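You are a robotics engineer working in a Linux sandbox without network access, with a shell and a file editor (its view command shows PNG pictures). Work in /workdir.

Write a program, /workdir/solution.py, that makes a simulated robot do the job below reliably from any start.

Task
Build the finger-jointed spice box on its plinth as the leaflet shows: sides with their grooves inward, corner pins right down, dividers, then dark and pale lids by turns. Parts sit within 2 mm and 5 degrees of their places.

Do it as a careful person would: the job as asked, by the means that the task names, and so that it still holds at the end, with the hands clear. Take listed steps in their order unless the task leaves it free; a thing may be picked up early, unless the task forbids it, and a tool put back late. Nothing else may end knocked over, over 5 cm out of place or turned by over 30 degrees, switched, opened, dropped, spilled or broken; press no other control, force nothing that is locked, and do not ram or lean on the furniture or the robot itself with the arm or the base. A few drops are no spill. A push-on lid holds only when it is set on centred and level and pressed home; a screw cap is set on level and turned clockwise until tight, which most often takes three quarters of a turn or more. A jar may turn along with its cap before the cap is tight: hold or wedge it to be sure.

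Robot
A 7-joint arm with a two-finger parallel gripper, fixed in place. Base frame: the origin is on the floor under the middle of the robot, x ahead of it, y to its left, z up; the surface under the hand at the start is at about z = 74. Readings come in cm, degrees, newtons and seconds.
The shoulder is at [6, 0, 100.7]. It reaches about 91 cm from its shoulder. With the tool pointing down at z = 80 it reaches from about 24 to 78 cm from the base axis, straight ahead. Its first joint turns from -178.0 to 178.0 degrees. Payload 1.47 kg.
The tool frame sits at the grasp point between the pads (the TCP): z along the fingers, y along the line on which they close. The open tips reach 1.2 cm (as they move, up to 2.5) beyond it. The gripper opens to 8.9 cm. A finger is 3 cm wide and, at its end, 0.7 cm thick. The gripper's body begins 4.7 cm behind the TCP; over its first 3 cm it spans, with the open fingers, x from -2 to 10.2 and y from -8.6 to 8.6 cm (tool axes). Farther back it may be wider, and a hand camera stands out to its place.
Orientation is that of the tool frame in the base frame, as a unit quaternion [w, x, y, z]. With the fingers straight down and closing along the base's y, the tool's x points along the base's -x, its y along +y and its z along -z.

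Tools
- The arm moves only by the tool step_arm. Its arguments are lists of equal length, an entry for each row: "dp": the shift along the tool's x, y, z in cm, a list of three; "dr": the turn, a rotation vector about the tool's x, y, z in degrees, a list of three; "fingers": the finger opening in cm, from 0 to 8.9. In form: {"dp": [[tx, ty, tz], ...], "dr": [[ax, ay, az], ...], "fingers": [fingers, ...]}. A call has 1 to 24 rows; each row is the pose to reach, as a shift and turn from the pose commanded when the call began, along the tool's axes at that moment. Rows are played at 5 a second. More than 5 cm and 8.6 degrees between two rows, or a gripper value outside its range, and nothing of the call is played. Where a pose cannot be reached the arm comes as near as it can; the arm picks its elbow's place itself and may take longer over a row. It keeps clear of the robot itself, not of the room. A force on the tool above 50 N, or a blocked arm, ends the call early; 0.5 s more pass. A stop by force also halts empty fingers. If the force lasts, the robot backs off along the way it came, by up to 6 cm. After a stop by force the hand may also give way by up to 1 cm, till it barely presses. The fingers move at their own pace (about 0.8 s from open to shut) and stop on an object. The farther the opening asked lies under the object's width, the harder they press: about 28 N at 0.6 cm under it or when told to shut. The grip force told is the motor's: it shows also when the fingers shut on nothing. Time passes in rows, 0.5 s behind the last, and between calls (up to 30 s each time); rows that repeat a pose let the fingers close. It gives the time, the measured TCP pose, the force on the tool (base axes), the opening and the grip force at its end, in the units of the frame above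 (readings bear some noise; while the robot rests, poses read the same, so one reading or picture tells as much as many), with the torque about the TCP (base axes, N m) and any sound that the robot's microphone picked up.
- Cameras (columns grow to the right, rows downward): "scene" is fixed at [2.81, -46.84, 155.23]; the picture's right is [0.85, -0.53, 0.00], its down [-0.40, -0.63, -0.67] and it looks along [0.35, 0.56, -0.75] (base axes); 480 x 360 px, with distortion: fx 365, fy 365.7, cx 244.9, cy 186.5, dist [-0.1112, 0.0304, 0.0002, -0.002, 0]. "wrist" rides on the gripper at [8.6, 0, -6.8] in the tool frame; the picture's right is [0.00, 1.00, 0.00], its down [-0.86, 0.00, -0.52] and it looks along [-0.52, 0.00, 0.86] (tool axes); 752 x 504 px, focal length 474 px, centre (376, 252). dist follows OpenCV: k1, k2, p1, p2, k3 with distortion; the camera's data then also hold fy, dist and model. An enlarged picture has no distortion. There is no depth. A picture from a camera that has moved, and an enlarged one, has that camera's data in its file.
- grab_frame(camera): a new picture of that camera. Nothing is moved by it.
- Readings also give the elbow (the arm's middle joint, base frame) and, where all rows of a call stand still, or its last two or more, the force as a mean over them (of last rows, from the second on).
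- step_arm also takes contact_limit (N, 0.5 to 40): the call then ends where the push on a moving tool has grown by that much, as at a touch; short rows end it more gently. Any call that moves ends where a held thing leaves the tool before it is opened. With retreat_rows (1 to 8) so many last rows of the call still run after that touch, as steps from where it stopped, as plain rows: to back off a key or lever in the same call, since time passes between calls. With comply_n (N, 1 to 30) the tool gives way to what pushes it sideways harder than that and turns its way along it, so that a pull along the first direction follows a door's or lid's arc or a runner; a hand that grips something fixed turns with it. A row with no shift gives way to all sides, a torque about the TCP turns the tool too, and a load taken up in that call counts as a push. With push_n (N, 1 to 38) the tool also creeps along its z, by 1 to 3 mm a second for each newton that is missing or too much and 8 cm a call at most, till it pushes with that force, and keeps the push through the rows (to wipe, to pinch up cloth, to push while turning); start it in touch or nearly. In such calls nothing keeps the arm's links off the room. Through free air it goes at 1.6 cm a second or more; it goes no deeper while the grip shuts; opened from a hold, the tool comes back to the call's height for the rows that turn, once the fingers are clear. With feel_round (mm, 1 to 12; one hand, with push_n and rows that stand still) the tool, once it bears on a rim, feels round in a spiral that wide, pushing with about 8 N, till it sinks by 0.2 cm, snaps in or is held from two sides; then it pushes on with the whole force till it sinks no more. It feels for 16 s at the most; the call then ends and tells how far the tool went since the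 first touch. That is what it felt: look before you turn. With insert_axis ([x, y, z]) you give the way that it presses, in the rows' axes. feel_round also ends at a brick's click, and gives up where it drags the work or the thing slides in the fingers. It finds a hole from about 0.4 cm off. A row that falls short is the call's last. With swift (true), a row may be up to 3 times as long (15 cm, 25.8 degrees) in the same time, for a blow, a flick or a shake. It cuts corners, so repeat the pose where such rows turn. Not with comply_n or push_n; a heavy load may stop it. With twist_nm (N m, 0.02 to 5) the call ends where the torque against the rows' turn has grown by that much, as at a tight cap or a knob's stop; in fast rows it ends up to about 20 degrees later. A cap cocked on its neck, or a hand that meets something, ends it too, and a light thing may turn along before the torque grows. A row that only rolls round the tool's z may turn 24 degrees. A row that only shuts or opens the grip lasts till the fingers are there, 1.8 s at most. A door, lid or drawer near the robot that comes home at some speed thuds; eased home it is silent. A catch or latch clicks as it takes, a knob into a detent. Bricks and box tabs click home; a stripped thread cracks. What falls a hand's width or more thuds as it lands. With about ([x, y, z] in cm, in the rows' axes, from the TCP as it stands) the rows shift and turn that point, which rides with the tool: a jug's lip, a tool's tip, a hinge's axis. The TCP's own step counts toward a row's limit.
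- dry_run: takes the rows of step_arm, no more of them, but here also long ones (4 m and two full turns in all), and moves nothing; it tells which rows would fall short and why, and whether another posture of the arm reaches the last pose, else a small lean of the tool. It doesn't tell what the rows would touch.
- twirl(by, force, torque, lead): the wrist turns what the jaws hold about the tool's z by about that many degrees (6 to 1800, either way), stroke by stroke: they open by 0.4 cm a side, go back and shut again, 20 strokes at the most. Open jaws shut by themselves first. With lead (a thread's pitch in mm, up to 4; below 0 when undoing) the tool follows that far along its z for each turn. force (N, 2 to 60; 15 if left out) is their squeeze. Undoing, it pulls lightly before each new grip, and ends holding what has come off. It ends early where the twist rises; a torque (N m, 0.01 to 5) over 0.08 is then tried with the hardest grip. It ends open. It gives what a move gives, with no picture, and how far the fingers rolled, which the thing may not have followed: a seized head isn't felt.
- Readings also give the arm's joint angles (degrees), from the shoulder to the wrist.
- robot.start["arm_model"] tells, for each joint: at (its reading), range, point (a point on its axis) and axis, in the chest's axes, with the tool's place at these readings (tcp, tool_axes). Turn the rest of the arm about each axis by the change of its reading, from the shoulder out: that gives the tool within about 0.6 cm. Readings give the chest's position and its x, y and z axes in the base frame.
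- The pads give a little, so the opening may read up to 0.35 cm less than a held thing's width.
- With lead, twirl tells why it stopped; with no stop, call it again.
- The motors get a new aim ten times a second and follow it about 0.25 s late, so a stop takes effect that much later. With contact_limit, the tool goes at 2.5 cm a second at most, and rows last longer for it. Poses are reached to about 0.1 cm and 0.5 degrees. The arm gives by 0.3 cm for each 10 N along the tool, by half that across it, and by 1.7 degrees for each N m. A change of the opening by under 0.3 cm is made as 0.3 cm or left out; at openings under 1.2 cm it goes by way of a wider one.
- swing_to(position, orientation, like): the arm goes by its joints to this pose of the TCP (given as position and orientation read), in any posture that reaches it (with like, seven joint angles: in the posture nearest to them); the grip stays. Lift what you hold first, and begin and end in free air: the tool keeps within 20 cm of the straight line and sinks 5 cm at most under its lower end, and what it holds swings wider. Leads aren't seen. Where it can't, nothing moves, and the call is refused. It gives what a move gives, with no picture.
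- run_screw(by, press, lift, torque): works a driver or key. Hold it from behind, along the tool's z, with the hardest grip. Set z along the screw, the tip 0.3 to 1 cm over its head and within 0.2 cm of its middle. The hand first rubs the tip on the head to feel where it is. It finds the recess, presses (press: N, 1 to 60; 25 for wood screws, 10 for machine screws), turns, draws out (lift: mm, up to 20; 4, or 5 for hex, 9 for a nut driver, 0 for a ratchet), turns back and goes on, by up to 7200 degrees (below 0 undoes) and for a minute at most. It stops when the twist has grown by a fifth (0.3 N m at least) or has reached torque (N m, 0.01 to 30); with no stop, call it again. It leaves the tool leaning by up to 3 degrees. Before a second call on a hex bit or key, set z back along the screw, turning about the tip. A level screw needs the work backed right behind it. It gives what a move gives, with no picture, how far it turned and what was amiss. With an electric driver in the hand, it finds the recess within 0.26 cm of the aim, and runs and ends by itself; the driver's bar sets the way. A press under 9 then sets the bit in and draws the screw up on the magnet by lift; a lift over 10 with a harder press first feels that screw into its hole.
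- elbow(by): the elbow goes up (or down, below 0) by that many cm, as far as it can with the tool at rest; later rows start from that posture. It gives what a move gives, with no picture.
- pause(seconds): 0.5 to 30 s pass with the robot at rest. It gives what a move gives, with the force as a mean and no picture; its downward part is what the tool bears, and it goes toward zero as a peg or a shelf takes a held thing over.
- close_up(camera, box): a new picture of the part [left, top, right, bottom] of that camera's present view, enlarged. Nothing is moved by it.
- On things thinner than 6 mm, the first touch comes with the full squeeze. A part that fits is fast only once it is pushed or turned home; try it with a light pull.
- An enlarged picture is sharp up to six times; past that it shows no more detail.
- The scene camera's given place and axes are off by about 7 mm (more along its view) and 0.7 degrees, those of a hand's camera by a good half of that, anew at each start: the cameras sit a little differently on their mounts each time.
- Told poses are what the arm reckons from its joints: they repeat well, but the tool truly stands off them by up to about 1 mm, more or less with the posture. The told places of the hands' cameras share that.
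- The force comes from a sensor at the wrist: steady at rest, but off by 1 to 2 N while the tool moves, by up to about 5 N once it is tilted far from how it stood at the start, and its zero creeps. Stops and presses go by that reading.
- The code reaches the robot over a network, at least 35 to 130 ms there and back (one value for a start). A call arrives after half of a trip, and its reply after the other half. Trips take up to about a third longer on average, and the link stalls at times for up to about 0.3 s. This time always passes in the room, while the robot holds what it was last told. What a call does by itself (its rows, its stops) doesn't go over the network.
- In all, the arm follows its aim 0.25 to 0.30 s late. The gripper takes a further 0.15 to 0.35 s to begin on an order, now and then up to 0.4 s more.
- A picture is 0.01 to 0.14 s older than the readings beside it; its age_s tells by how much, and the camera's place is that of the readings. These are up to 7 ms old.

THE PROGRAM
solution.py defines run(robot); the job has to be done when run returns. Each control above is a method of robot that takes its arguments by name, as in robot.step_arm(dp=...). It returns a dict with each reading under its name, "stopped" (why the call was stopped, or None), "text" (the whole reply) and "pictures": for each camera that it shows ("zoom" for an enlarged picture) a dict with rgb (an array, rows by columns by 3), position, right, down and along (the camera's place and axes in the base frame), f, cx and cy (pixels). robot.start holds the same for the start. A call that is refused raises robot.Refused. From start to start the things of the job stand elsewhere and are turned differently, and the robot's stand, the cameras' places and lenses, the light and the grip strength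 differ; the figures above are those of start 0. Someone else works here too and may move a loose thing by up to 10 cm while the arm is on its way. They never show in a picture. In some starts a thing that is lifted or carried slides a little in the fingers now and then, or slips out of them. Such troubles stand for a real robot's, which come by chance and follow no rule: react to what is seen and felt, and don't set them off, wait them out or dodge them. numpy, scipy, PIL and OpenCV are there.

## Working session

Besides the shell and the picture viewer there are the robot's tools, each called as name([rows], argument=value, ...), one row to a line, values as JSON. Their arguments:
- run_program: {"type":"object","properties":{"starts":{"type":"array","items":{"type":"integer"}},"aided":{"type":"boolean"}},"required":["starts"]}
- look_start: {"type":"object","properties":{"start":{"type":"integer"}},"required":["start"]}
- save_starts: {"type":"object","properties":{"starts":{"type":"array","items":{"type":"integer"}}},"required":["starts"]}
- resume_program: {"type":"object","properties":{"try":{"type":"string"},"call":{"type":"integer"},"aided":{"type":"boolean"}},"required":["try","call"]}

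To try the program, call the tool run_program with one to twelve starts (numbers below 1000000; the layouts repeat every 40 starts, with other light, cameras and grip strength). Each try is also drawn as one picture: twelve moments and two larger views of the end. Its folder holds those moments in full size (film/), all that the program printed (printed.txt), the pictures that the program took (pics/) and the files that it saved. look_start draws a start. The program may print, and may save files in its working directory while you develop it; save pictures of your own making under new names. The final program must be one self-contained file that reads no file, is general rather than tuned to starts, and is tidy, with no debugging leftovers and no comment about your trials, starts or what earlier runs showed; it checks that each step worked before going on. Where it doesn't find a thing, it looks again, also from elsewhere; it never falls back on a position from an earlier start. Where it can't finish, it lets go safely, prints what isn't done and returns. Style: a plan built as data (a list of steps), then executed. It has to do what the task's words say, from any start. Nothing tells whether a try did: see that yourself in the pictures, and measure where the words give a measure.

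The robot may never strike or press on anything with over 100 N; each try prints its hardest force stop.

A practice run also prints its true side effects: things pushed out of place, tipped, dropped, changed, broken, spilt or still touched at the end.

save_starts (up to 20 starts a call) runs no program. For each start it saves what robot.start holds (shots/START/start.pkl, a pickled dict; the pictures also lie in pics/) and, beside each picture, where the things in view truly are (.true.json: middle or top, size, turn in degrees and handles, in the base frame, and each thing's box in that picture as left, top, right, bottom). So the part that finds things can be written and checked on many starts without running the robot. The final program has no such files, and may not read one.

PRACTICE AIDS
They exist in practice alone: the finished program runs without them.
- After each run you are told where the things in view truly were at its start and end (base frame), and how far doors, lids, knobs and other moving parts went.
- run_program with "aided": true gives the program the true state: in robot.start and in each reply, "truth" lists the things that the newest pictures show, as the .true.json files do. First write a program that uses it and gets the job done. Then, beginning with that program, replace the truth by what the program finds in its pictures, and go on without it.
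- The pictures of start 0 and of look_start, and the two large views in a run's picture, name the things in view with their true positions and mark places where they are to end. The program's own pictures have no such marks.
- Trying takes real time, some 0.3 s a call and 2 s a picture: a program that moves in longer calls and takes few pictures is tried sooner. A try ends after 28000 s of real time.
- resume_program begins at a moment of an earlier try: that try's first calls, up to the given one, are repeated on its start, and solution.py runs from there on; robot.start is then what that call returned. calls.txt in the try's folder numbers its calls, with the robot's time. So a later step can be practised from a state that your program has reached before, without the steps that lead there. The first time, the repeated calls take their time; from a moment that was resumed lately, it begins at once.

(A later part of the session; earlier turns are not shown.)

```bash
cd /workdir; cat > summ.py <<'E'
import json,pickle,numpy as np
from PIL import Image
for s in range(40):
    d=pickle.load(open(f'shots/{s}/start.pkl','rb'))
    t=json.load(open(f'shots/{s}/pics/000_scene.true.json'))['things']
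    print('==',s,d['position'],'cam',d['pictures']['scene']['position'],'chest',d['chest position'],d['joint angles'], d['pictures']['wrist']['f'], 'dist' in d['pictures']['wrist'])
    print('  ',' | '.join(f"{''.join(w[0] for w in x['name'].split())} {x['centre'][0]},{x['centre'][1]} y{x['yaw']:.0f}" for x in t))
sizes={}
for s in range(40):
    t=json.load(open(f'shots/{s}/pics/000_scene.true.json'))['things']
    for x in t: sizes.setdefault((x['name'],tuple(x['size']),tuple(x['foot_top_z'])),[]).append(s)
for k,v in sorted(sizes.items()): print(k,sorted(set(v)))
for k in range(4):
    im=Image.new('RGB',(480*4,360*3))
    for i in range(10):
        d=pickle.load(open(f'shots/{k*10+i}/start.pkl','rb'))
        im.paste(Image.fromarray(d['pictures']['scene']['rgb']),((i%4)*480,(i//4)*360))
    im.save(f'pics/m{k}.png')
E
python3 summ.py
```

```text
== 0 [44.47, -12.87, 100.06] cam [  2.81 -46.84 155.23] chest [0.01, 0.01, 100.7] [-103.3, -46.2, 64.5, 122.4, 40.9, 83.8, 126.7] 473.6 False
   lfs 38.8,53.4 y95 | sfs 27.4,52.3 y95 | lfs 44.4,53.9 y95 | sfs 33.1,52.8 y95 | ld 49.9,54.4 y-85 | cd 24.6,-4.6 y-93 | cd 29.4,-4.9 y-93 | cd 34.2,-5.1 y-93 | bcp 27.9,-15.4 y-89 | bcp 32.7,-15.3 y-89 | bcp 27.9,-20.2 y-89 | bcp 32.7,-20.1 y-89 | wbl 62.2,-2.6 y-92 | pbl 48.6,-5.8 y-65 | wbl 49.3,-21.8 y-91 | pbl 72.3,-14.5 y-82
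== 1 [43.26, -16.44, 99.92] cam [  2.67  84.72 147.41] chest [0.0, -0.01, 100.69] [-35.9, -13.3, 11.1, 125.3, 2.8, 67.8, 153.8] 473.6 False
   lfs 42.5,51.5 y84 | sfs 31.2,52.6 y84 | lfs 48.2,50.9 y84 | sfs 36.9,52.0 y84 | ld 53.7,50.4 y-96 | cd 29.1,-4.9 y-91 | cd 33.9,-4.9 y-91 | cd 38.7,-5.0 y-91 | bcp 34.4,-16.5 y-91 | bcp 39.2,-16.6 y-91 | bcp 34.3,-21.3 y-91 | bcp 39.1,-21.4 y-91 | wbl 68.6,1.0 y-105 | pbl 52.5,-5.7 y-93 | wbl 49.1,-26.1 y138 | pbl 70.7,-17.0 y-118
== 2 [16.53, 43.43, 103.13] cam [ 56.93 -28.11 149.11] chest [-0.01, -0.0, 100.7] [74.0, -6.1, 2.2, 113.1, 0.3, 73.1, -103.9] 473.6 False
   lfs 2.2,68.4 y141 | sfs -5.0,59.5 y141 | lfs 5.8,72.8 y141 | sfs -1.4,64.0 y141 | ld 9.2,77.1 y-39 | cd 31.8,21.4 y-60 | cd 36.0,23.8 y-60 | cd 40.2,26.2 y-60 | bcp 46.9,15.1 y-51 | bcp 50.6,18.1 y-51 | bcp 49.9,11.3 y-51 | bcp 53.6,14.3 y-51 | wbl 52.5,38.0 y-52 | pbl 44.7,34.1 y-38 | wbl 58.5,25.7 y-45 | pbl 67.0,36.5 y144
== 3 [37.97, 9.76, 106.01] cam [ 18.43  70.06 176.46] chest [-0.02, 0.01, 100.7] [65.9, -37.2, -35.7, 127.3, -20.7, 84.7, -141.8] 473.6 False
   lfs 43.0,47.5 y89 | sfs 31.6,47.7 y89 | lfs 48.7,47.4 y89 | sfs 37.3,47.6 y89 | ld 54.2,47.3 y-91 | cd 26.0,-6.8 y-106 | cd 30.6,-8.1 y-106 | cd 35.2,-9.4 y-106 | bcp 28.3,-28.6 y-77 | wbl 60.8,-14.7 y-6 | pbl 48.1,-10.4 y-114 | wbl 47.5,-28.2 y89 | pbl 65.9,-29.7 y-114 | wp 41.8,15.3 y-90 | ssb 30.6,-8.1 y-106 | l 71.3,13.7 y-97
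== 4 [39.01, 12.29, 106.26] cam [ 14.74  94.5  150.51] chest [-0.02, -0.01, 100.7] [72.6, -34.1, -39.0, 124.0, -20.6, 84.2, -139.0] 473.6 False
   lfs 42.5,51.7 y100 | sfs 31.3,49.8 y100 | lfs 48.2,52.7 y100 | sfs 36.9,50.7 y100 | ld 53.6,53.6 y-80 | cd 31.9,-2.2 y-96 | cd 36.6,-2.7 y-96 | cd 41.4,-3.2 y-96 | bcp 30.7,-19.7 y-84 | bcp 35.5,-19.2 y-84 | wbl 66.8,1.7 y-125 | pbl 52.4,-9.0 y-82 | wbl 46.5,-21.7 y153 | pbl 65.7,-18.0 y112 | wp 46.8,20.3 y-90 | ssb 36.6,-2.7 y-96
== 5 [20.24, 37.4, 103.51] cam [-89.19  46.92 224.57] chest [-0.01, -0.02, 100.7] [70.1, -15.2, -0.8, 121.5, -0.3, 73.8, -110.6] 473.6 False
   lfs 3.8,70.8 y128 | sfs -5.2,63.8 y128 | lfs 8.3,74.3 y128 | sfs -0.7,67.3 y128 | ld 12.7,77.6 y-52 | cd 38.0,22.3 y-35 | cd 40.8,26.2 y-35 | cd 43.5,30.2 y-35 | bcp 42.5,11.5 y-44 | bcp 46.0,8.2 y-44 | wbl 55.6,48.6 y-62 | pbl 50.3,37.6 y124 | wbl 64.3,30.4 y-40 | pbl 73.5,45.0 y157 | wp 29.4,50.9 y-45 | ssb 40.8,26.2 y-35
== 6 [40.83, -21.77, 103.41] cam [ -0.2   80.11 157.97] chest [-0.0, 0.0, 100.7] [-40.9, -13.3, 8.0, 119.7, 1.9, 73.5, 146.3] 473.6 False
   lfs 40.9,44.1 y92 | sfs 29.5,43.7 y92 | lfs 46.6,44.3 y92 | sfs 35.2,43.9 y92 | ld 52.1,44.5 y-88 | cd 27.0,-13.6 y-90 | cd 31.8,-13.6 y-90 | cd 36.6,-13.6 y-90 | bcp 25.8,-25.6 y-90 | bcp 30.6,-25.7 y-90 | bcp 25.8,-30.4 y-90 | bcp 30.6,-30.5 y-90 | wbl 57.6,-18.2 y-124 | pbl 46.2,-15.8 y-82 | wbl 40.7,-29.1 y132 | pbl 63.1,-32.2 y-137
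== 7 [35.73, 14.05, 107.74] cam [-12.1   61.95 145.39] chest [0.0, 0.0, 100.72] [58.7, -32.8, -24.4, 125.6, -13.0, 85.0, -141.0] 473.6 False
   lfs 45.6,38.4 y90 | sfs 34.2,38.3 y90 | lfs 51.3,38.4 y90 | sfs 39.9,38.3 y90 | ld 56.8,38.5 y-90 | cd 33.5,-17.7 y-92 | cd 38.3,-17.9 y-92 | cd 43.0,-18.0 y-92 | bcp 30.7,-32.4 y-95 | bcp 35.5,-32.8 y-95 | bcp 30.3,-37.1 y-95 | bcp 35.1,-37.5 y-95 | wbl 69.3,-23.3 y4 | pbl 57.1,-16.8 y-71 | wbl 47.1,-35.4 y-101 | pbl 57.5,-31.8 y76
== 8 [43.57, -15.63, 105.03] cam [ -5.99 147.39 179.48] chest [-0.01, 0.01, 100.7] [-44.1, -15.0, 18.9, 117.9, 4.9, 76.3, 153.0] 473.6 False
   lfs 45.6,42.1 y95 | sfs 34.2,41.1 y95 | lfs 51.3,42.6 y95 | sfs 39.9,41.6 y95 | ld 56.8,43.1 y-85 | cd 32.5,-15.8 y-89 | cd 37.3,-15.7 y-89 | cd 42.1,-15.6 y-89 | bcp 38.7,-29.9 y-79 | bcp 43.4,-28.9 y-79 | bcp 39.6,-34.6 y-79 | bcp 44.3,-33.6 y-79 | wbl 64.3,-12.7 y-122 | pbl 50.5,-14.5 y-97 | wbl 52.8,-29.8 y-76 | pbl 71.2,-25.9 y-177
== 9 [45.52, -8.45, 104.96] cam [ -3.26  74.27 156.7 ] chest [-0.0, -0.0, 100.7] [-96.8, -44.4, 60.3, 115.8, 37.4, 90.1, 134.6] 473.6 False
   lfs 51.7,51.0 y89 | sfs 40.3,51.1 y89 | lfs 57.4,50.9 y89 | sfs 46.0,51.1 y89 | ld 62.9,50.9 y-91 | cd 38.7,-6.3 y-88 | cd 43.5,-6.2 y-88 | cd 48.3,-6.0 y-88 | bcp 42.4,-18.6 y-98 | bcp 47.2,-19.3 y-98 | bcp 41.7,-23.3 y-98 | bcp 46.5,-24.0 y-98 | wbl 70.1,-6.4 y-100 | pbl 58.1,-7.6 y-104 | wbl 54.3,-21.4 y84 | pbl 69.3,-21.5 y114
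== 10 [16.32, 34.91, 101.37] cam [ 34.25 -34.33 151.8 ] chest [0.02, -0.0, 100.69] [71.0, -22.1, 2.2, 131.0, 0.8, 71.1, -107.2] 473.6 False
   lfs 4.0,69.0 y129 | sfs -4.9,61.9 y129 | lfs 8.4,72.5 y129 | sfs -0.5,65.4 y129 | ld 12.7,76.0 y-51 | cd 33.4,18.5 y-49 | cd 37.0,21.6 y-49 | cd 40.6,24.8 y-49 | bcp 43.7,9.4 y-18 | bcp 45.2,14.0 y-18 | bcp 48.3,7.9 y-18 | bcp 49.8,12.5 y-18 | wbl 53.8,46.7 y-149 | pbl 49.2,31.9 y140 | wbl 56.7,16.8 y-39 | pbl 69.2,38.0 y-49
== 11 [44.41, 10.35, 103.6] cam [-27.32 118.07 169.14] chest [0.01, 0.0, 100.69] [90.4, -37.4, -57.8, 120.0, -31.2, 83.2, -137.2] 473.6 False
   lfs 43.8,62.9 y87 | sfs 32.4,63.5 y87 | lfs 49.5,62.6 y87 | sfs 38.1,63.2 y87 | ld 55.0,62.3 y-93 | cd 31.6,3.8 y-96 | cd 36.4,3.3 y-96 | cd 41.2,2.8 y-96 | bcp 39.1,-10.0 y-95 | bcp 43.9,-10.4 y-95 | bcp 38.7,-14.8 y-95 | bcp 43.5,-15.2 y-95 | wbl 70.2,2.8 y179 | pbl 52.2,5.9 y-105 | wbl 55.9,-5.2 y-172 | pbl 72.8,-16.4 y22
== 12 [38.5, 14.21, 109.63] cam [-37.27  71.04 160.48] chest [0.02, 0.01, 100.7] [72.0, -31.0, -35.4, 118.1, -17.4, 88.2, -138.7] 473.6 False
   lfs 11.1,64.4 y134 | sfs 2.9,56.5 y134 | lfs 15.2,68.4 y134 | sfs 7.0,60.4 y134 | ld 19.2,72.2 y-46 | cd 38.7,14.0 y-55 | cd 42.6,16.8 y-55 | cd 46.6,19.5 y-55 | bcp 49.7,2.2 y-58 | bcp 53.8,4.7 y-58 | bcp 52.2,-1.9 y-58 | bcp 56.3,0.6 y-58 | wbl 63.8,31.9 y-147 | pbl 52.5,27.6 y-36 | wbl 61.4,13.9 y132 | pbl 79.2,31.5 y125
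== 13 [19.69, 37.16, 100.08] cam [ 56.64 -73.61 213.16] chest [0.0, 0.01, 100.69] [70.7, -15.3, -0.8, 127.2, -0.3, 68.0, -110.0] 473.6 False
   lfs 10.3,69.3 y136 | sfs 2.3,61.2 y136 | lfs 14.3,73.4 y136 | sfs 6.3,65.2 y136 | ld 18.1,77.3 y-44 | cd 42.4,18.1 y-45 | cd 45.8,21.5 y-45 | cd 49.2,24.9 y-45 | bcp 49.5,9.3 y-52 | bcp 52.5,5.5 y-52 | bcp 56.2,8.5 y-52 | wbl 62.5,45.8 y-22 | pbl 55.3,37.9 y-47 | wbl 64.6,19.5 y131 | pbl 68.9,30.6 y126 | wp 32.9,47.4 y-45
== 14 [39.92, 12.7, 103.55] cam [  4.55 -58.17 148.4 ] chest [-0.0, -0.0, 100.71] [72.2, -32.0, -41.0, 127.0, -20.6, 79.1, -140.0] 473.6 False
   lfs 45.3,47.7 y88 | sfs 33.9,48.1 y88 | lfs 51.0,47.5 y88 | sfs 39.6,47.9 y88 | ld 56.5,47.3 y-92 | cd 30.0,-8.7 y-87 | cd 34.8,-8.4 y-87 | cd 39.6,-8.1 y-87 | bcp 35.3,-21.2 y-92 | bcp 40.1,-21.3 y-92 | bcp 35.2,-26.0 y-92 | bcp 40.0,-26.1 y-92 | wbl 67.4,-12.0 y164 | pbl 50.7,-9.6 y-86 | wbl 49.4,-25.1 y-75 | pbl 71.8,-26.3 y-2
== 15 [46.13, 3.74, 102.72] cam [ 16.94  72.82 157.29] chest [-0.0, -0.01, 100.69] [89.0, -44.8, -61.6, 119.4, -38.5, 86.7, -141.1] 473.6 False
   lfs 40.5,43.1 y95 | sfs 29.1,42.0 y95 | lfs 46.2,43.6 y95 | sfs 34.8,42.6 y95 | ld 51.6,44.2 y-85 | cd 28.3,-16.0 y-84 | cd 33.1,-15.5 y-84 | cd 37.8,-15.0 y-84 | bcp 29.7,-26.8 y-100 | bcp 34.4,-27.6 y-100 | bcp 28.8,-31.5 y-100 | wbl 55.1,-12.2 y-90 | pbl 46.4,-14.8 y-81 | wbl 44.2,-32.6 y160 | pbl 69.9,-17.6 y31 | wp 41.8,10.3 y-90
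== 16 [38.72, 2.27, 107.1] cam [-16.62 107.74 169.79] chest [-0.0, -0.01, 100.68] [78.1, -53.2, -45.5, 124.4, -35.2, 97.2, -138.2] 473.6 False
   lfs 53.5,52.0 y98 | sfs 42.2,50.4 y98 | lfs 59.2,52.8 y98 | sfs 47.9,51.2 y98 | ld 64.6,53.5 y-82 | cd 39.0,-4.3 y-94 | cd 43.8,-4.6 y-94 | cd 48.6,-4.9 y-94 | bcp 46.7,-17.8 y-90 | bcp 51.5,-17.8 y-90 | bcp 46.7,-22.6 y-90 | bcp 51.5,-22.6 y-90 | wbl 70.2,-5.3 y-96 | pbl 55.3,-7.2 y-90 | wbl 62.8,-20.7 y70 | pbl 83.8,-22.6 y-107
== 17 [30.6, 32.36, 105.57] cam [-39.91  75.6  152.86] chest [-0.01, 0.0, 100.71] [51.6, -14.2, 1.0, 117.2, 0.2, 77.0, -127.4] 473.6 False
   lfs 5.7,63.2 y137 | sfs -2.1,54.9 y137 | lfs 9.6,67.4 y137 | sfs 1.8,59.0 y137 | ld 13.4,71.4 y-43 | cd 37.6,16.7 y-35 | cd 40.3,20.7 y-35 | cd 43.1,24.6 y-35 | bcp 45.8,9.1 y-53 | bcp 49.6,12.0 y-53 | bcp 48.7,5.2 y-53 | bcp 52.5,8.1 y-53 | wbl 51.1,42.7 y-55 | pbl 49.5,29.7 y-41 | wbl 59.8,16.9 y139 | pbl 70.1,28.9 y54
== 18 [39.54, 24.05, 104.95] cam [  3.24 109.   176.84] chest [-0.01, -0.0, 100.7] [48.3, -13.2, -11.3, 117.0, -2.7, 75.9, -142.1] 473.6 False
   lfs 44.2,47.4 y83 | sfs 32.9,48.8 y83 | lfs 49.9,46.7 y83 | sfs 38.5,48.1 y83 | ld 55.3,46.0 y-97 | cd 30.4,-8.9 y-101 | cd 35.1,-9.8 y-101 | cd 39.8,-10.7 y-101 | bcp 37.9,-23.5 y-67 | bcp 42.3,-21.6 y-67 | bcp 39.8,-27.9 y-67 | wbl 68.3,-8.0 y-29 | pbl 53.7,-10.2 y-105 | wbl 51.0,-23.2 y-90 | wp 46.8,15.3 y-90 | sb 44.0,47.4 y-97
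== 19 [42.73, -17.89, 103.06] cam [  0.38  51.18 171.9 ] chest [0.01, 0.0, 100.7] [-39.6, -14.0, 12.2, 120.7, 3.1, 72.9, 151.1] 473.6 False
   lfs 43.2,37.6 y82 | sfs 31.9,39.2 y82 | lfs 48.8,36.9 y82 | sfs 37.5,38.4 y82 | ld 54.3,36.1 y-98 | cd 32.3,-18.1 y-94 | cd 37.1,-18.4 y-94 | cd 41.9,-18.7 y-94 | bcp 34.9,-30.2 y-96 | bcp 39.7,-30.7 y-96 | bcp 34.4,-34.9 y-96 | bcp 39.2,-35.5 y-96 | wbl 63.6,-20.5 y-63 | pbl 51.2,-18.8 y-94 | wbl 51.0,-32.5 y-88 | pbl 73.5,-34.0 y77
== 20 [24.42, 26.23, 102.7] cam [-25.52 131.36 199.65] chest [-0.01, 0.02, 100.71] [55.0, -31.2, -0.1, 135.7, 0.0, 75.4, -125.1] 473.6 False
   lfs 39.5,47.4 y91 | sfs 28.1,47.2 y91 | lfs 45.2,47.5 y91 | sfs 33.8,47.3 y91 | ld 50.7,47.7 y-89 | cd 27.2,-11.5 y-84 | cd 32.0,-11.0 y-84 | cd 36.8,-10.5 y-84 | wbl 54.8,-11.3 y-82 | pbl 46.2,-7.3 y-97 | pbl 66.9,-19.2 y143 | wp 41.8,15.3 y-90 | sb 39.3,47.4 y-89
== 21 [39.26, 24.48, 106.0] cam [ 1.1000e-01 -5.9700e+01  1.4018e+02] chest [-0.0, -0.0, 100.69] [44.0, -13.0, -6.8, 115.2, -1.6, 77.7, -142.3] 473.6 False
   lfs 45.0,47.2 y85 | sfs 33.7,48.1 y85 | lfs 50.7,46.7 y85 | sfs 39.3,47.6 y85 | ld 56.2,46.2 y-95 | cd 34.7,-8.3 y-89 | cd 39.5,-8.3 y-89 | cd 44.3,-8.2 y-89 | bcp 29.9,-25.5 y-86 | bcp 34.7,-25.2 y-86 | bcp 30.2,-30.3 y-86 | bcp 35.0,-30.0 y-86 | wbl 64.2,-7.4 y-92 | pbl 53.9,-8.5 y-76 | wbl 43.7,-24.8 y88 | pbl 62.1,-22.6 y-1
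== 22 [41.98, -16.08, 106.75] cam [ -4.47  68.64 168.1 ] chest [-0.01, -0.02, 100.7] [-41.5, -17.2, 14.8, 117.4, 4.4, 79.3, 151.8] 473.6 False
   lfs 48.3,55.5 y89 | sfs 36.9,55.7 y89 | lfs 54.0,55.4 y89 | sfs 42.6,55.6 y89 | ld 59.5,55.3 y-91 | cd 38.4,2.3 y-93 | cd 43.2,2.1 y-93 | cd 48.0,1.9 y-93 | bcp 34.9,-14.2 y-89 | bcp 39.7,-14.1 y-89 | bcp 35.0,-19.0 y-89 | bcp 39.8,-18.9 y-89 | wbl 73.4,5.7 y-169 | pbl 59.8,0.9 y-80 | wbl 48.1,-12.2 y-61 | pbl 79.7,-17.9 y-32
== 23 [40.33, -31.79, 106.03] cam [  4.34  52.39 174.21] chest [-0.0, 0.01, 100.69] [-23.2, -2.5, -19.2, 104.2, -0.8, 78.1, 137.8] 473.6 False
   lfs 41.9,37.9 y95 | sfs 30.5,36.8 y95 | lfs 47.5,38.4 y95 | sfs 36.2,37.4 y95 | ld 53.0,39.0 y-85 | cd 25.3,-20.8 y-76 | cd 30.0,-19.6 y-76 | cd 34.6,-18.5 y-76 | bcp 31.9,-32.5 y-103 | bcp 36.6,-33.6 y-103 | bcp 30.8,-37.2 y-103 | bcp 35.5,-38.3 y-103 | wbl 54.7,-18.4 y-80 | pbl 45.9,-18.5 y-85 | wbl 44.0,-34.7 y-91 | pbl 60.3,-37.0 y113
== 24 [21.58, 41.9, 99.62] cam [ 50.39 -37.37 141.96] chest [0.0, 0.01, 100.71] [67.6, -5.3, 1.9, 118.0, 0.4, 67.3, -110.6] 473.6 False
   lfs 3.8,71.1 y133 | sfs -4.6,63.4 y133 | lfs 8.0,75.0 y133 | sfs -0.4,67.2 y133 | ld 12.0,78.7 y-47 | cd 33.7,21.4 y-50 | cd 37.3,24.5 y-50 | cd 41.0,27.6 y-50 | bcp 44.7,10.6 y-44 | bcp 48.0,14.0 y-44 | bcp 48.1,7.3 y-44 | bcp 51.5,10.7 y-44 | wbl 54.5,36.5 y-54 | pbl 45.8,33.9 y-43 | wbl 56.7,20.3 y158 | pbl 69.7,32.9 y-137
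== 25 [45.94, 6.0, 99.53] cam [ 14.55  66.26 163.63] chest [0.0, -0.01, 100.69] [90.9, -43.8, -64.2, 123.8, -39.1, 81.2, -138.2] 473.6 False
   lfs 46.9,36.7 y80 | sfs 35.7,38.8 y80 | lfs 52.5,35.7 y80 | sfs 41.3,37.7 y80 | ld 57.9,34.7 y-100 | cd 32.9,-18.5 y-92 | cd 37.7,-18.7 y-92 | cd 42.5,-19.0 y-92 | bcp 31.6,-33.2 y-80 | bcp 36.4,-32.4 y-80 | wbl 59.4,-17.0 y-81 | pbl 50.1,-20.4 y-93 | wbl 47.6,-35.6 y-114 | pbl 62.0,-35.7 y12 | wp 46.8,5.3 y-90 | ssb 37.7,-18.7 y-92
== 26 [43.37, 20.09, 99.52] cam [-13.67 134.55 199.24] chest [-0.03, 0.0, 100.7] [67.0, -12.1, -35.9, 122.6, -7.7, 67.4, -145.5] 473.6 False
   lfs 42.6,41.1 y87 | sfs 31.2,41.6 y87 | lfs 48.3,40.8 y87 | sfs 36.9,41.3 y87 | ld 53.7,40.5 y-93 | cd 24.9,-14.6 y-91 | cd 29.7,-14.7 y-91 | cd 34.5,-14.8 y-91 | pbl 46.8,-14.5 y-123 | wbl 39.9,-32.1 y-135 | pbl 53.6,-33.3 y-140 | wp 41.8,10.3 y-90 | sb 42.4,41.1 y-93 | l 71.7,13.3 y-98 | ssb 29.7,-14.7 y-91
== 27 [45.79, 6.34, 104.41] cam [ 11.49  80.4  160.34] chest [0.02, 0.01, 100.7] [91.2, -42.1, -60.2, 117.1, -35.6, 87.7, -139.5] 473.6 False
   lfs 45.6,53.2 y91 | sfs 34.2,53.0 y91 | lfs 51.3,53.3 y91 | sfs 39.9,53.1 y91 | ld 56.8,53.3 y-89 | cd 35.0,-3.6 y-93 | cd 39.8,-3.9 y-93 | cd 44.6,-4.1 y-93 | bcp 43.9,-16.0 y-102 | bcp 48.6,-16.9 y-102 | bcp 43.0,-20.7 y-102 | bcp 47.7,-21.6 y-102 | wbl 64.1,-5.0 y-90 | pbl 52.8,-3.4 y-76 | wbl 58.8,-21.4 y-83 | pbl 84.0,-12.9 y-129
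== 28 [36.44, 15.24, 102.88] cam [  8.77  93.74 140.39] chest [0.01, 0.01, 100.7] [64.5, -32.2, -30.1, 131.9, -15.9, 77.1, -138.0] 473.6 False
   lfs 53.0,51.6 y96 | sfs 41.6,50.4 y96 | lfs 58.6,52.2 y96 | sfs 47.3,51.0 y96 | ld 64.1,52.8 y-84 | cd 41.5,-7.5 y-68 | cd 45.9,-5.7 y-68 | cd 50.4,-3.9 y-68 | bcp 41.9,-18.1 y-105 | bcp 46.5,-19.4 y-105 | bcp 40.7,-22.8 y-105 | bcp 45.3,-24.0 y-105 | wbl 76.0,-6.1 y-127 | pbl 62.9,-8.7 y-73 | wbl 61.2,-19.9 y9 | pbl 78.1,-17.8 y11
== 29 [19.69, 31.0, 104.79] cam [-50.19  61.42 149.14] chest [-0.01, 0.02, 100.69] [64.3, -27.4, 1.5, 129.6, 0.7, 77.8, -114.5] 473.6 False
   lfs 6.6,59.8 y141 | sfs -0.6,51.0 y141 | lfs 10.2,64.3 y141 | sfs 3.0,55.4 y141 | ld 13.6,68.6 y-39 | cd 40.5,9.2 y-46 | cd 44.0,12.5 y-46 | cd 47.4,15.9 y-46 | bcp 48.0,0.1 y-33 | bcp 50.6,4.1 y-33 | bcp 52.0,-2.5 y-33 | wbl 71.1,34.9 y-126 | pbl 55.5,26.8 y-20 | wbl 65.6,16.3 y-37 | pbl 80.6,23.3 y-39 | wp 32.9,40.3 y-45
== 30 [45.0, 9.84, 105.32] cam [-16.85  56.89 158.56] chest [-0.0, -0.0, 100.69] [90.2, -35.9, -57.7, 116.5, -29.8, 85.4, -139.2] 473.6 False
   lfs 45.4,41.1 y83 | sfs 34.1,42.4 y83 | lfs 51.0,40.4 y83 | sfs 39.7,41.7 y83 | ld 56.5,39.8 y-97 | cd 31.5,-13.5 y-103 | cd 36.2,-14.6 y-103 | cd 40.9,-15.7 y-103 | bcp 32.7,-26.5 y-90 | bcp 37.5,-26.5 y-90 | bcp 32.6,-31.3 y-90 | bcp 37.4,-31.3 y-90 | wbl 60.1,-17.1 y-102 | pbl 50.5,-13.5 y-98 | wbl 49.3,-30.1 y-88 | pbl 63.5,-31.9 y-63
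== 31 [39.53, 0.79, 109.46] cam [  6.2   87.66 181.39] chest [0.01, -0.0, 100.7] [76.7, -50.3, -45.3, 119.2, -33.6, 99.3, -142.3] 473.6 False
   lfs 44.6,30.3 y88 | sfs 33.2,30.7 y88 | lfs 50.3,30.1 y88 | sfs 38.9,30.5 y88 | ld 55.8,29.9 y-92 | cd 33.4,-25.0 y-87 | cd 38.2,-24.8 y-87 | cd 43.0,-24.6 y-87 | bcp 33.4,-39.7 y-90 | bcp 38.2,-39.7 y-90 | bcp 33.4,-44.5 y-90 | bcp 38.2,-44.5 y-90 | wbl 64.3,-23.8 y-106 | pbl 49.8,-22.2 y-90 | wbl 52.7,-38.6 y-139 | pbl 73.7,-34.1 y-88
== 32 [42.65, -18.03, 103.52] cam [ -0.56  80.32 154.15] chest [-0.0, 0.02, 100.7] [-40.0, -14.1, 12.3, 120.1, 3.1, 73.6, 151.1] 473.6 False
   lfs 48.8,49.1 y92 | sfs 37.4,48.6 y92 | lfs 54.5,49.3 y92 | sfs 43.1,48.8 y92 | ld 60.0,49.5 y-88 | cd 34.3,-7.5 y-92 | cd 39.1,-7.7 y-92 | cd 43.9,-7.8 y-92 | bcp 40.4,-22.9 y-108 | bcp 45.0,-24.4 y-108 | bcp 38.9,-27.5 y-108 | bcp 43.5,-29.0 y-108 | wbl 63.8,-13.5 y-108 | pbl 52.2,-12.7 y113 | wbl 54.1,-27.5 y-122 | pbl 71.4,-29.5 y-106
== 33 [43.09, -18.72, 106.16] cam [  6.26 116.91 163.5 ] chest [0.0, -0.01, 100.69] [-38.3, -12.6, 10.2, 114.5, 2.3, 77.9, 151.2] 473.6 False
   lfs 49.3,47.4 y82 | sfs 38.0,48.9 y82 | lfs 55.0,46.7 y82 | sfs 43.7,48.2 y82 | ld 60.4,45.9 y-98 | cd 35.3,-9.5 y-88 | cd 40.1,-9.3 y-88 | cd 44.9,-9.2 y-88 | bcp 39.3,-21.8 y-91 | bcp 44.1,-21.9 y-91 | bcp 39.2,-26.6 y-91 | bcp 44.0,-26.7 y-91 | wbl 71.3,-14.4 y-2 | pbl 59.5,-10.5 y-108 | wbl 54.6,-25.4 y-104 | pbl 67.2,-25.1 y10
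== 34 [28.47, -26.94, 98.82] cam [ -1.47  50.97 170.2 ] chest [0.01, -0.02, 100.69] [-49.9, -24.0, -0.2, 136.8, -0.1, 67.1, 129.9] 473.6 False
   lfs 43.8,41.4 y86 | sfs 32.4,42.2 y86 | lfs 49.5,41.0 y86 | sfs 38.1,41.8 y86 | ld 55.0,40.6 y-94 | cd 33.8,-14.0 y-93 | cd 38.6,-14.3 y-93 | cd 43.4,-14.5 y-93 | bcp 33.0,-25.6 y-83 | bcp 37.8,-24.9 y-83 | bcp 33.7,-30.3 y-83 | bcp 38.4,-29.7 y-83 | wbl 67.3,-17.6 y-9 | pbl 53.4,-15.0 y-84 | wbl 51.1,-31.9 y-41 | pbl 71.9,-29.9 y24
== 35 [37.83, -10.21, 108.97] cam [-14.98 115.46 158.2 ] chest [-0.02, 0.0, 100.72] [-91.4, -49.5, 45.0, 120.3, 33.0, 98.1, 126.4] 473.6 False
   lfs 43.1,42.9 y86 | sfs 31.7,43.7 y86 | lfs 48.8,42.6 y86 | sfs 37.4,43.3 y86 | ld 54.2,42.2 y-94 | cd 33.1,-15.4 y-89 | cd 37.9,-15.2 y-89 | cd 42.7,-15.1 y-89 | bcp 30.6,-26.2 y-103 | bcp 35.3,-27.2 y-103 | bcp 29.6,-30.9 y-103 | bcp 34.2,-31.9 y-103 | wbl 58.4,-14.5 y91 | pbl 49.9,-16.9 y-89 | wbl 45.8,-30.1 y155 | pbl 67.5,-28.9 y-117
== 36 [43.58, -13.05, 104.49] cam [ -6.46 -59.53 154.73] chest [0.0, 0.01, 100.72] [-42.6, -17.0, 20.3, 120.4, 6.0, 75.7, 155.4] 473.6 False
   lfs 42.8,47.9 y87 | sfs 31.4,48.6 y87 | lfs 48.5,47.6 y87 | sfs 37.1,48.2 y87 | ld 54.0,47.2 y-93 | cd 28.9,-9.4 y-84 | cd 33.7,-8.9 y-84 | cd 38.4,-8.4 y-84 | bcp 24.1,-21.5 y-85 | bcp 28.9,-21.1 y-85 | bcp 24.6,-26.3 y-85 | bcp 29.3,-25.9 y-85 | wbl 70.1,-11.8 y-97 | pbl 50.2,-8.8 y-96 | wbl 47.7,-23.6 y-123 | pbl 68.2,-30.7 y-164
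== 37 [37.11, 4.55, 109.18] cam [  9.    70.82 168.62] chest [0.0, 0.02, 100.68] [69.4, -46.0, -38.3, 123.6, -26.6, 94.9, -141.8] 473.6 False
   lfs 38.4,58.3 y95 | sfs 27.1,57.4 y95 | lfs 44.1,58.8 y95 | sfs 32.7,57.9 y95 | ld 49.6,59.3 y-85 | cd 26.5,3.5 y-109 | cd 31.0,1.9 y-109 | cd 35.5,0.3 y-109 | bcp 33.6,-12.4 y-87 | bcp 33.8,-17.2 y-87 | wbl 66.7,-1.5 y-173 | pbl 43.8,3.1 y-90 | wbl 42.0,-15.2 y-65 | pbl 55.9,-8.4 y-91 | ssb 31.0,1.9 y-109 | dpb 31.3,-14.9 y-87
== 38 [15.46, 38.2, 103.84] cam [ 53.95 -59.29 170.65] chest [0.0, -0.0, 100.69] [76.8, -16.5, -0.7, 122.2, -0.2, 74.4, -103.8] 473.6 False
   lfs 11.6,64.1 y127 | sfs 2.5,57.1 y127 | lfs 16.1,67.5 y127 | sfs 7.0,60.6 y127 | ld 20.5,70.9 y-53 | cd 40.1,16.9 y-53 | cd 44.0,19.8 y-53 | cd 47.9,22.6 y-53 | bcp 50.7,8.0 y-58 | bcp 54.7,10.6 y-58 | bcp 53.2,3.9 y-58 | bcp 57.3,6.5 y-58 | wbl 62.6,35.1 y-38 | pbl 56.7,28.8 y-35 | wbl 68.9,18.4 y136 | pbl 75.5,44.1 y110
== 39 [43.87, 14.47, 102.8] cam [ 12.89  84.75 155.73] chest [0.02, -0.01, 100.69] [94.7, -33.5, -58.9, 120.1, -28.7, 80.2, -134.1] 473.6 False
   lfs 46.4,43.3 y95 | sfs 35.0,42.3 y95 | lfs 52.0,43.7 y95 | sfs 40.7,42.8 y95 | ld 57.5,44.1 y-85 | cd 28.6,-15.0 y-86 | cd 33.4,-14.7 y-86 | cd 38.2,-14.4 y-86 | bcp 30.8,-28.0 y-94 | bcp 35.6,-28.3 y-94 | bcp 30.5,-32.8 y-94 | bcp 35.3,-33.1 y-94 | wbl 62.8,-10.9 y-84 | pbl 48.1,-14.3 y-98 | wbl 50.0,-29.5 y-92 | wp 46.8,10.3 y-90
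('brass corner pin', (1.1, 1.1, 8.5), (74.6, 83.1)) [0, 1, 2, 3, 4, 5, 6, 7, 8, 9, 10, 11, 12, 13, 14, 15, 16, 17, 18, 19, 21, 22, 23, 24, 25, 27, 28, 29, 30, 31, 32, 33, 34, 35, 36, 37, 38, 39]
('cross divider', (11.0, 0.5, 5.5), (74.4, 79.9)) [0, 1, 2, 3, 4, 5, 6, 7, 8, 9, 10, 11, 12, 13, 14, 15, 16, 17, 18, 19, 20, 21, 22, 23, 24, 25, 26, 27, 28, 29, 30, 31, 32, 33, 34, 35, 36, 37, 38, 39]
('drilled pin block', (8.4, 8.4, 3.6), (74.0, 77.6)) [37]
('leaflet', (42.0, 19.3, 26.5), (74.0, 100.5)) [3, 26]
('long divider', (22.1, 0.5, 4.7), (74.4, 79.1)) [0, 1, 2, 3, 4, 5, 6, 7, 8, 9, 10, 11, 12, 13, 14, 15, 16, 17, 18, 19, 20, 21, 22, 23, 24, 25, 26, 27, 28, 29, 30, 31, 32, 33, 34, 35, 36, 37, 38, 39]
('long finger-jointed side', (24.3, 1.4, 6.0), (74.4, 80.4)) [0, 1, 2, 3, 4, 5, 6, 7, 8, 9, 10, 11, 12, 13, 14, 15, 16, 17, 18, 19, 20, 21, 22, 23, 24, 25, 26, 27, 28, 29, 30, 31, 32, 33, 34, 35, 36, 37, 38, 39]
('pine bay lid', (10.8, 5.4, 3.3), (74.0, 77.3)) [0, 1, 2, 3, 4, 5, 6, 7, 8, 9, 10, 11, 12, 13, 14, 15, 16, 17, 18, 19, 20, 21, 22, 23, 24, 25, 26, 27, 28, 29, 30, 31, 32, 33, 34, 35, 36, 37, 38, 39]
('short finger-jointed side', (13.2, 1.4, 6.0), (74.4, 80.4)) [0, 1, 2, 3, 4, 5, 6, 7, 8, 9, 10, 11, 12, 13, 14, 15, 16, 17, 18, 19, 20, 21, 22, 23, 24, 25, 26, 27, 28, 29, 30, 31, 32, 33, 34, 35, 36, 37, 38, 39]
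('slotted board', (26.2, 27.0, 1.8), (74.0, 75.8)) [18, 20, 26]
('small slotted board', (12.8, 13.2, 1.8), (74.0, 75.8)) [3, 4, 5, 25, 26, 37]
('walnut bay lid', (10.8, 5.4, 3.3), (74.0, 77.3)) [0, 1, 2, 3, 4, 5, 6, 7, 8, 9, 10, 11, 12, 13, 14, 15, 16, 17, 18, 19, 20, 21, 22, 23, 24, 25, 26, 27, 28, 29, 30, 31, 32, 33, 34, 35, 36, 37, 38, 39]
('walnut plinth', (25.5, 14.4, 1.9), (74.9, 76.8)) [3, 4, 5, 13, 15, 18, 20, 25, 26, 29, 39]
```

View /workdir/pics/m0.png

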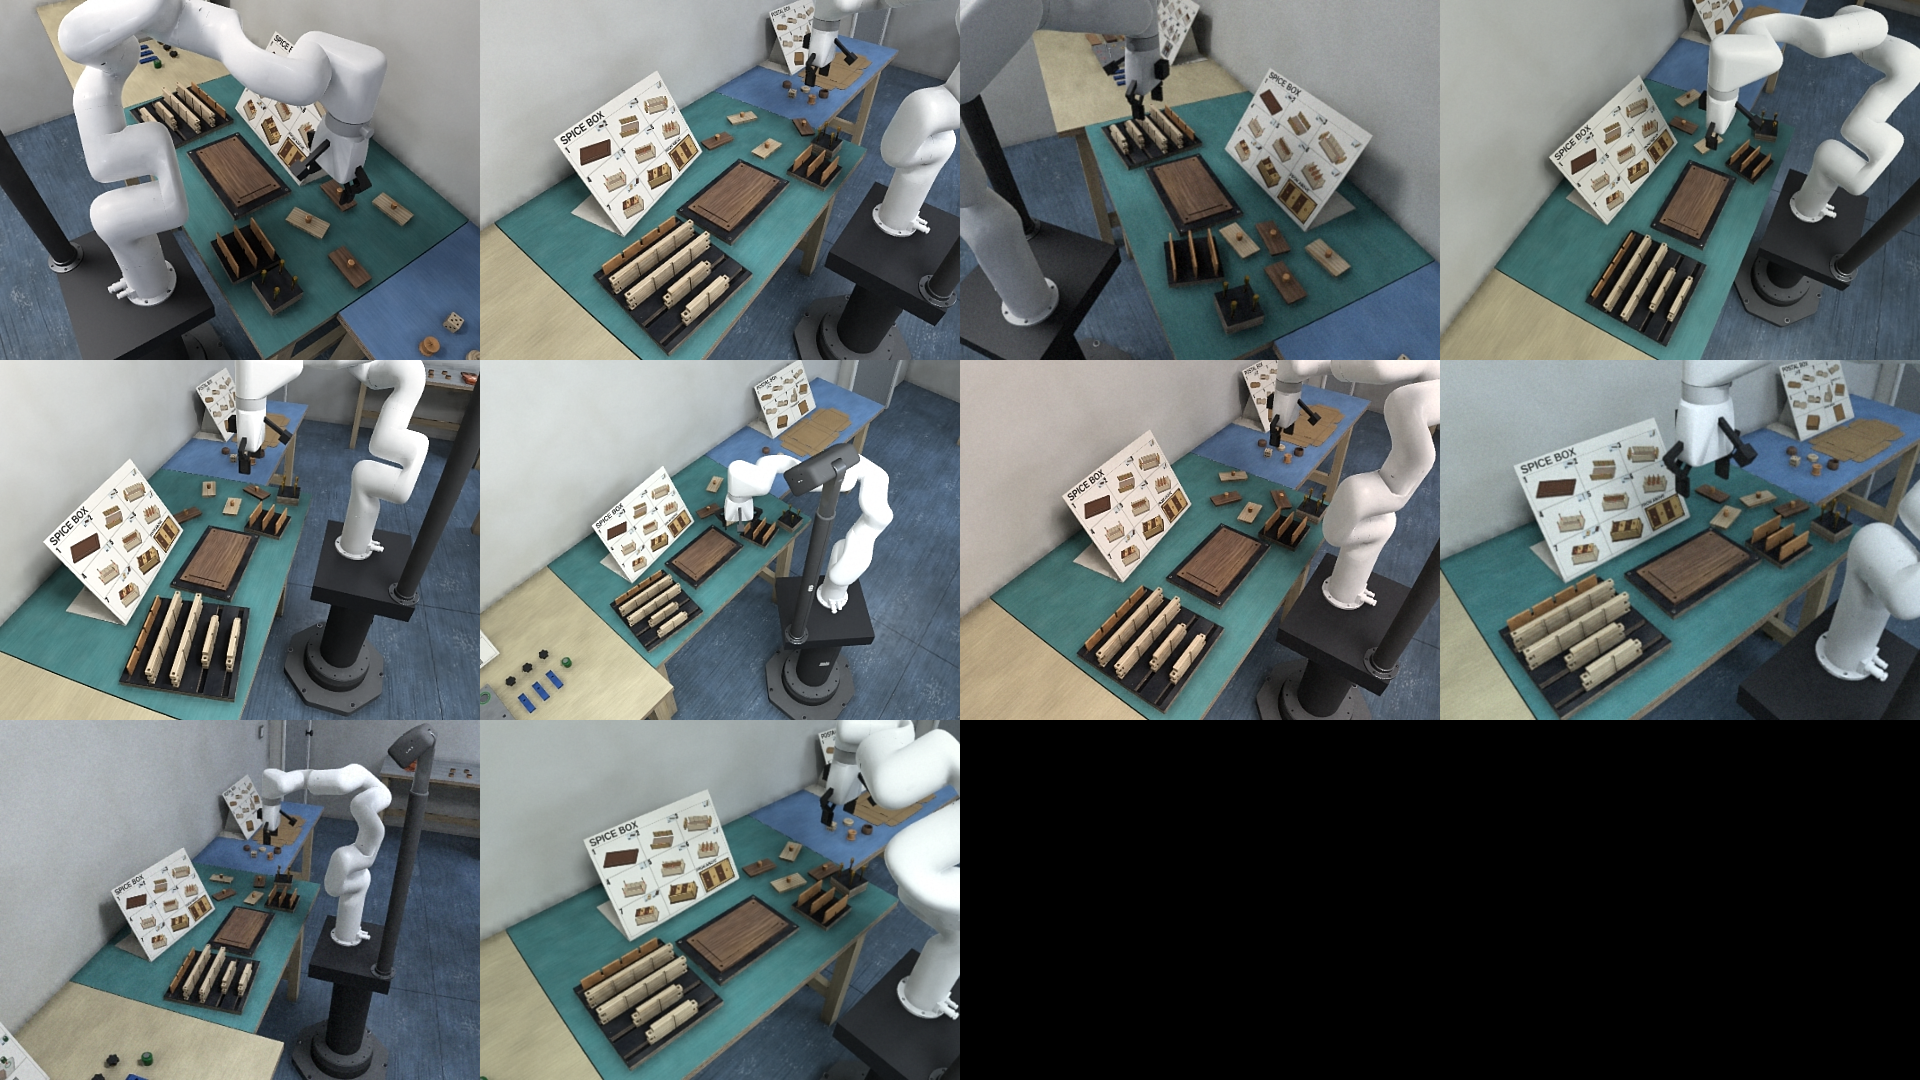

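View /workdir/pics/m1.png

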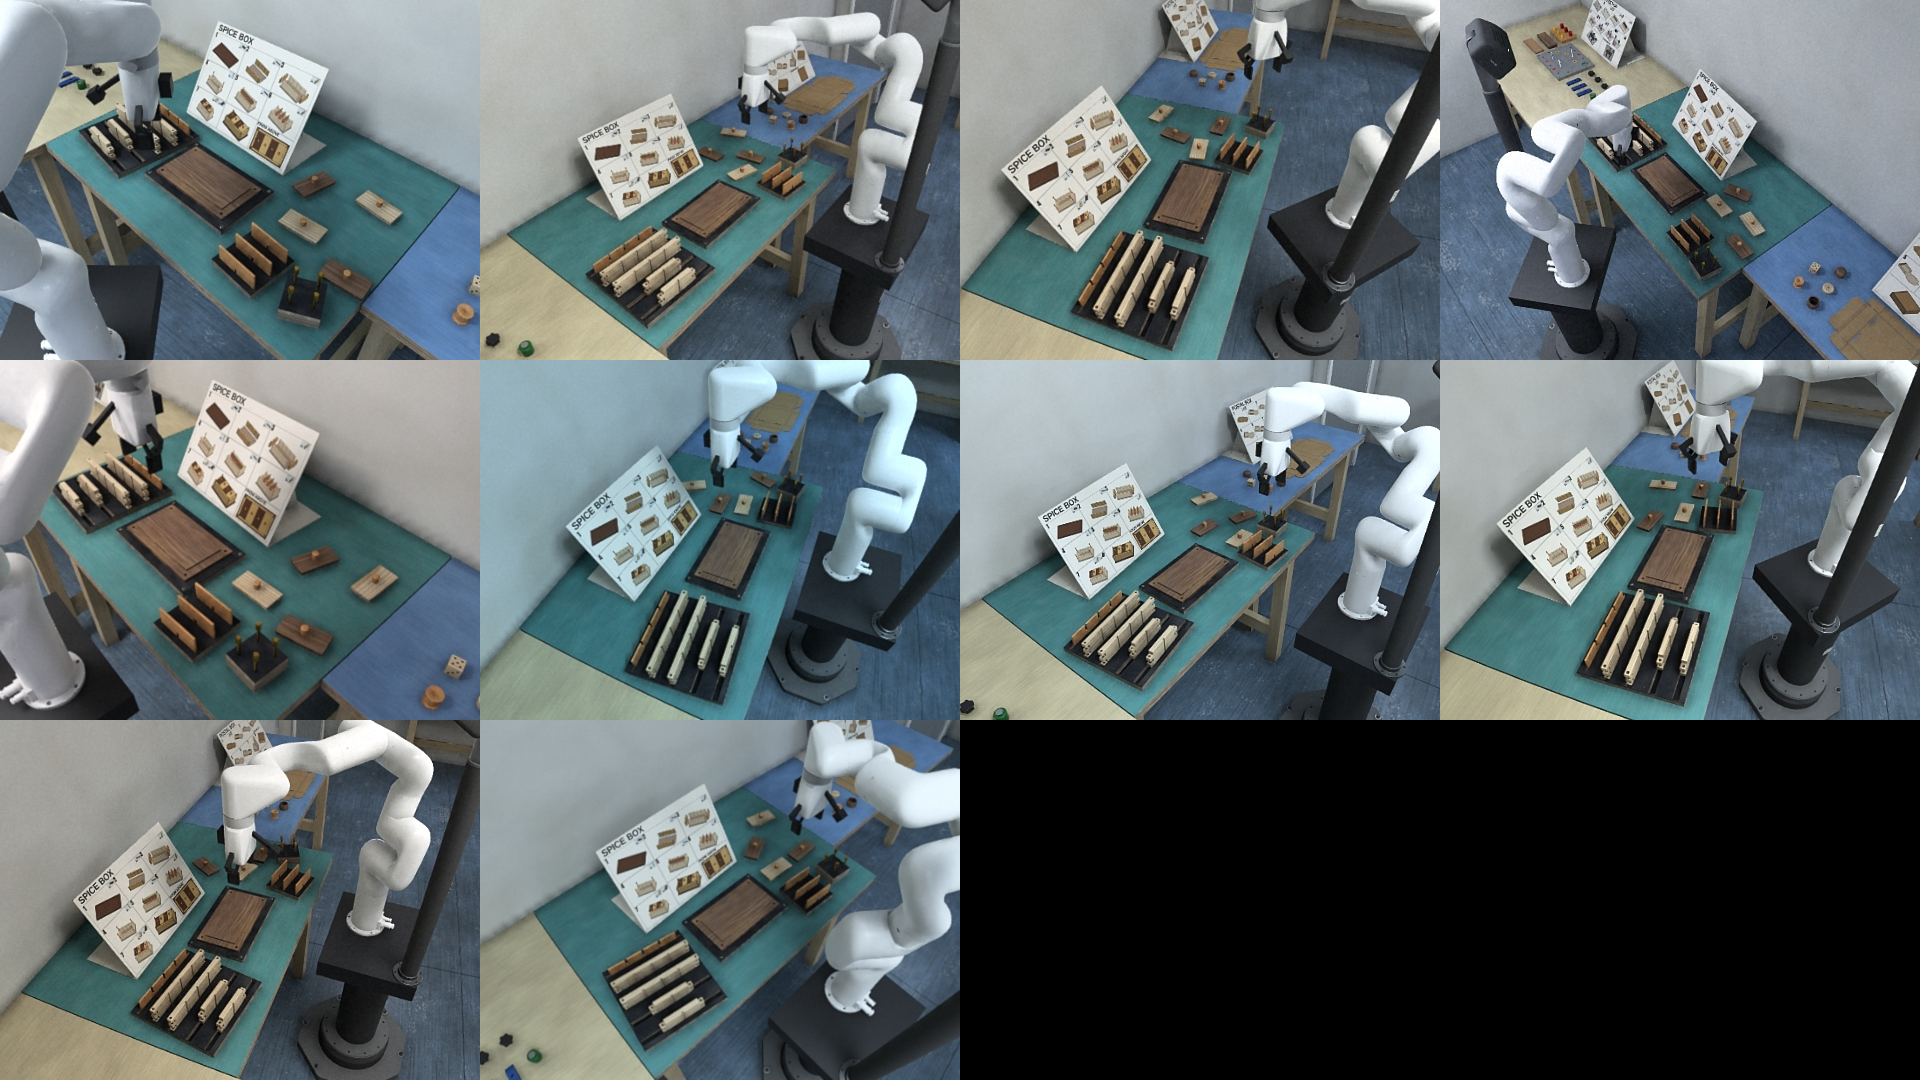

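```bash
cd /workdir; cat shots/3/pics/000_scene.true.json | python3 -c "
import json,sys
for t in json.load(sys.stdin)['things']: print(t)"; python3 - <<'E'
import pickle
from PIL import Image
for k in range(2):
    im=Image.new('RGB',(500*4,336*5))
    for i in range(20):
        d=pickle.load(open(f'shots/{k*20+i}/start.pkl','rb'))
        im.paste(Image.fromarray(d['pictures']['wrist']['rgb']).resize((500,336)),((i%4)*500,(i//4)*336))
    im.save(f'pics/w{k}.png')
E
```

```text
{'name': 'long finger-jointed side', 'centre': [43.0, 47.5, 77.4], 'size': [24.3, 1.4, 6.0], 'yaw': 89.0, 'tilt': 0, 'foot_top_z': [74.4, 80.4], 'box': [179, 242, 228, 322]}
{'name': 'short finger-jointed side', 'centre': [31.6, 47.7, 77.4], 'size': [13.2, 1.4, 6.0], 'yaw': 89.0, 'tilt': 0, 'foot_top_z': [74.4, 80.4], 'box': [227, 276, 253, 322]}
{'name': 'long finger-jointed side', 'centre': [48.7, 47.4, 77.4], 'size': [24.3, 1.4, 6.0], 'yaw': 89.0, 'tilt': 0, 'foot_top_z': [74.4, 80.4], 'box': [162, 234, 212, 313]}
{'name': 'short finger-jointed side', 'centre': [37.3, 47.6, 77.4], 'size': [13.2, 1.4, 6.0], 'yaw': 89.0, 'tilt': 0, 'foot_top_z': [74.4, 80.4], 'box': [209, 267, 236, 313]}
{'name': 'long divider', 'centre': [54.2, 47.3, 76.7], 'size': [22.1, 0.5, 4.7], 'yaw': -91.0, 'tilt': 0, 'foot_top_z': [74.4, 79.1], 'box': [151, 232, 194, 300]}
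{'name': 'cross divider', 'centre': [26.0, -6.8, 77.1], 'size': [11.0, 0.5, 5.5], 'yaw': -106.0, 'tilt': 0, 'foot_top_z': [74.4, 79.9], 'box': [311, 152, 332, 179]}
{'name': 'cross divider', 'centre': [30.6, -8.1, 77.1], 'size': [11.0, 0.5, 5.5], 'yaw': -106.0, 'tilt': 0, 'foot_top_z': [74.4, 79.9], 'box': [300, 146, 320, 172]}
{'name': 'cross divider', 'centre': [35.2, -9.4, 77.1], 'size': [11.0, 0.5, 5.5], 'yaw': -106.0, 'tilt': 0, 'foot_top_z': [74.4, 79.9], 'box': [290, 139, 310, 165]}
{'name': 'brass corner pin', 'centre': [28.3, -28.6, 78.8], 'size': [1.1, 1.1, 8.5], 'yaw': -77.0, 'tilt': 0, 'foot_top_z': [74.6, 83.1], 'box': [332, 112, 337, 124]}
{'name': 'walnut bay lid', 'centre': [60.8, -14.7, 75.6], 'size': [10.8, 5.4, 3.3], 'yaw': -6.0, 'tilt': 0, 'foot_top_z': [74.0, 77.3], 'box': [229, 115, 258, 135]}
{'name': 'pine bay lid', 'centre': [48.1, -10.4, 75.6], 'size': [10.8, 5.4, 3.3], 'yaw': -114.0, 'tilt': 0, 'foot_top_z': [74.0, 77.3], 'box': [253, 132, 284, 155]}
{'name': 'walnut bay lid', 'centre': [47.5, -28.2, 75.6], 'size': [10.8, 5.4, 3.3], 'yaw': 89.0, 'tilt': 0, 'foot_top_z': [74.0, 77.3]}
{'name': 'pine bay lid', 'centre': [65.9, -29.7, 75.6], 'size': [10.8, 5.4, 3.3], 'yaw': -114.0, 'tilt': 0, 'foot_top_z': [74.0, 77.3], 'box': [235, 89, 261, 107]}
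{'name': 'walnut plinth', 'centre': [41.8, 15.3, 75.8], 'size': [25.5, 14.4, 1.9], 'yaw': -90.0, 'tilt': 0, 'foot_top_z': [74.9, 76.8], 'box': [220, 165, 289, 241]}
{'name': 'small slotted board', 'centre': [30.6, -8.1, 74.9], 'size': [12.8, 13.2, 1.8], 'yaw': -106.0, 'tilt': 0, 'foot_top_z': [74.0, 75.8], 'box': [284, 145, 334, 185]}
{'name': 'leaflet', 'centre': [71.3, 13.7, 87.3], 'size': [42.0, 19.3, 26.5], 'yaw': -97.0, 'tilt': 0, 'foot_top_z': [74.0, 100.5], 'box': [109, 75, 238, 225]}
```

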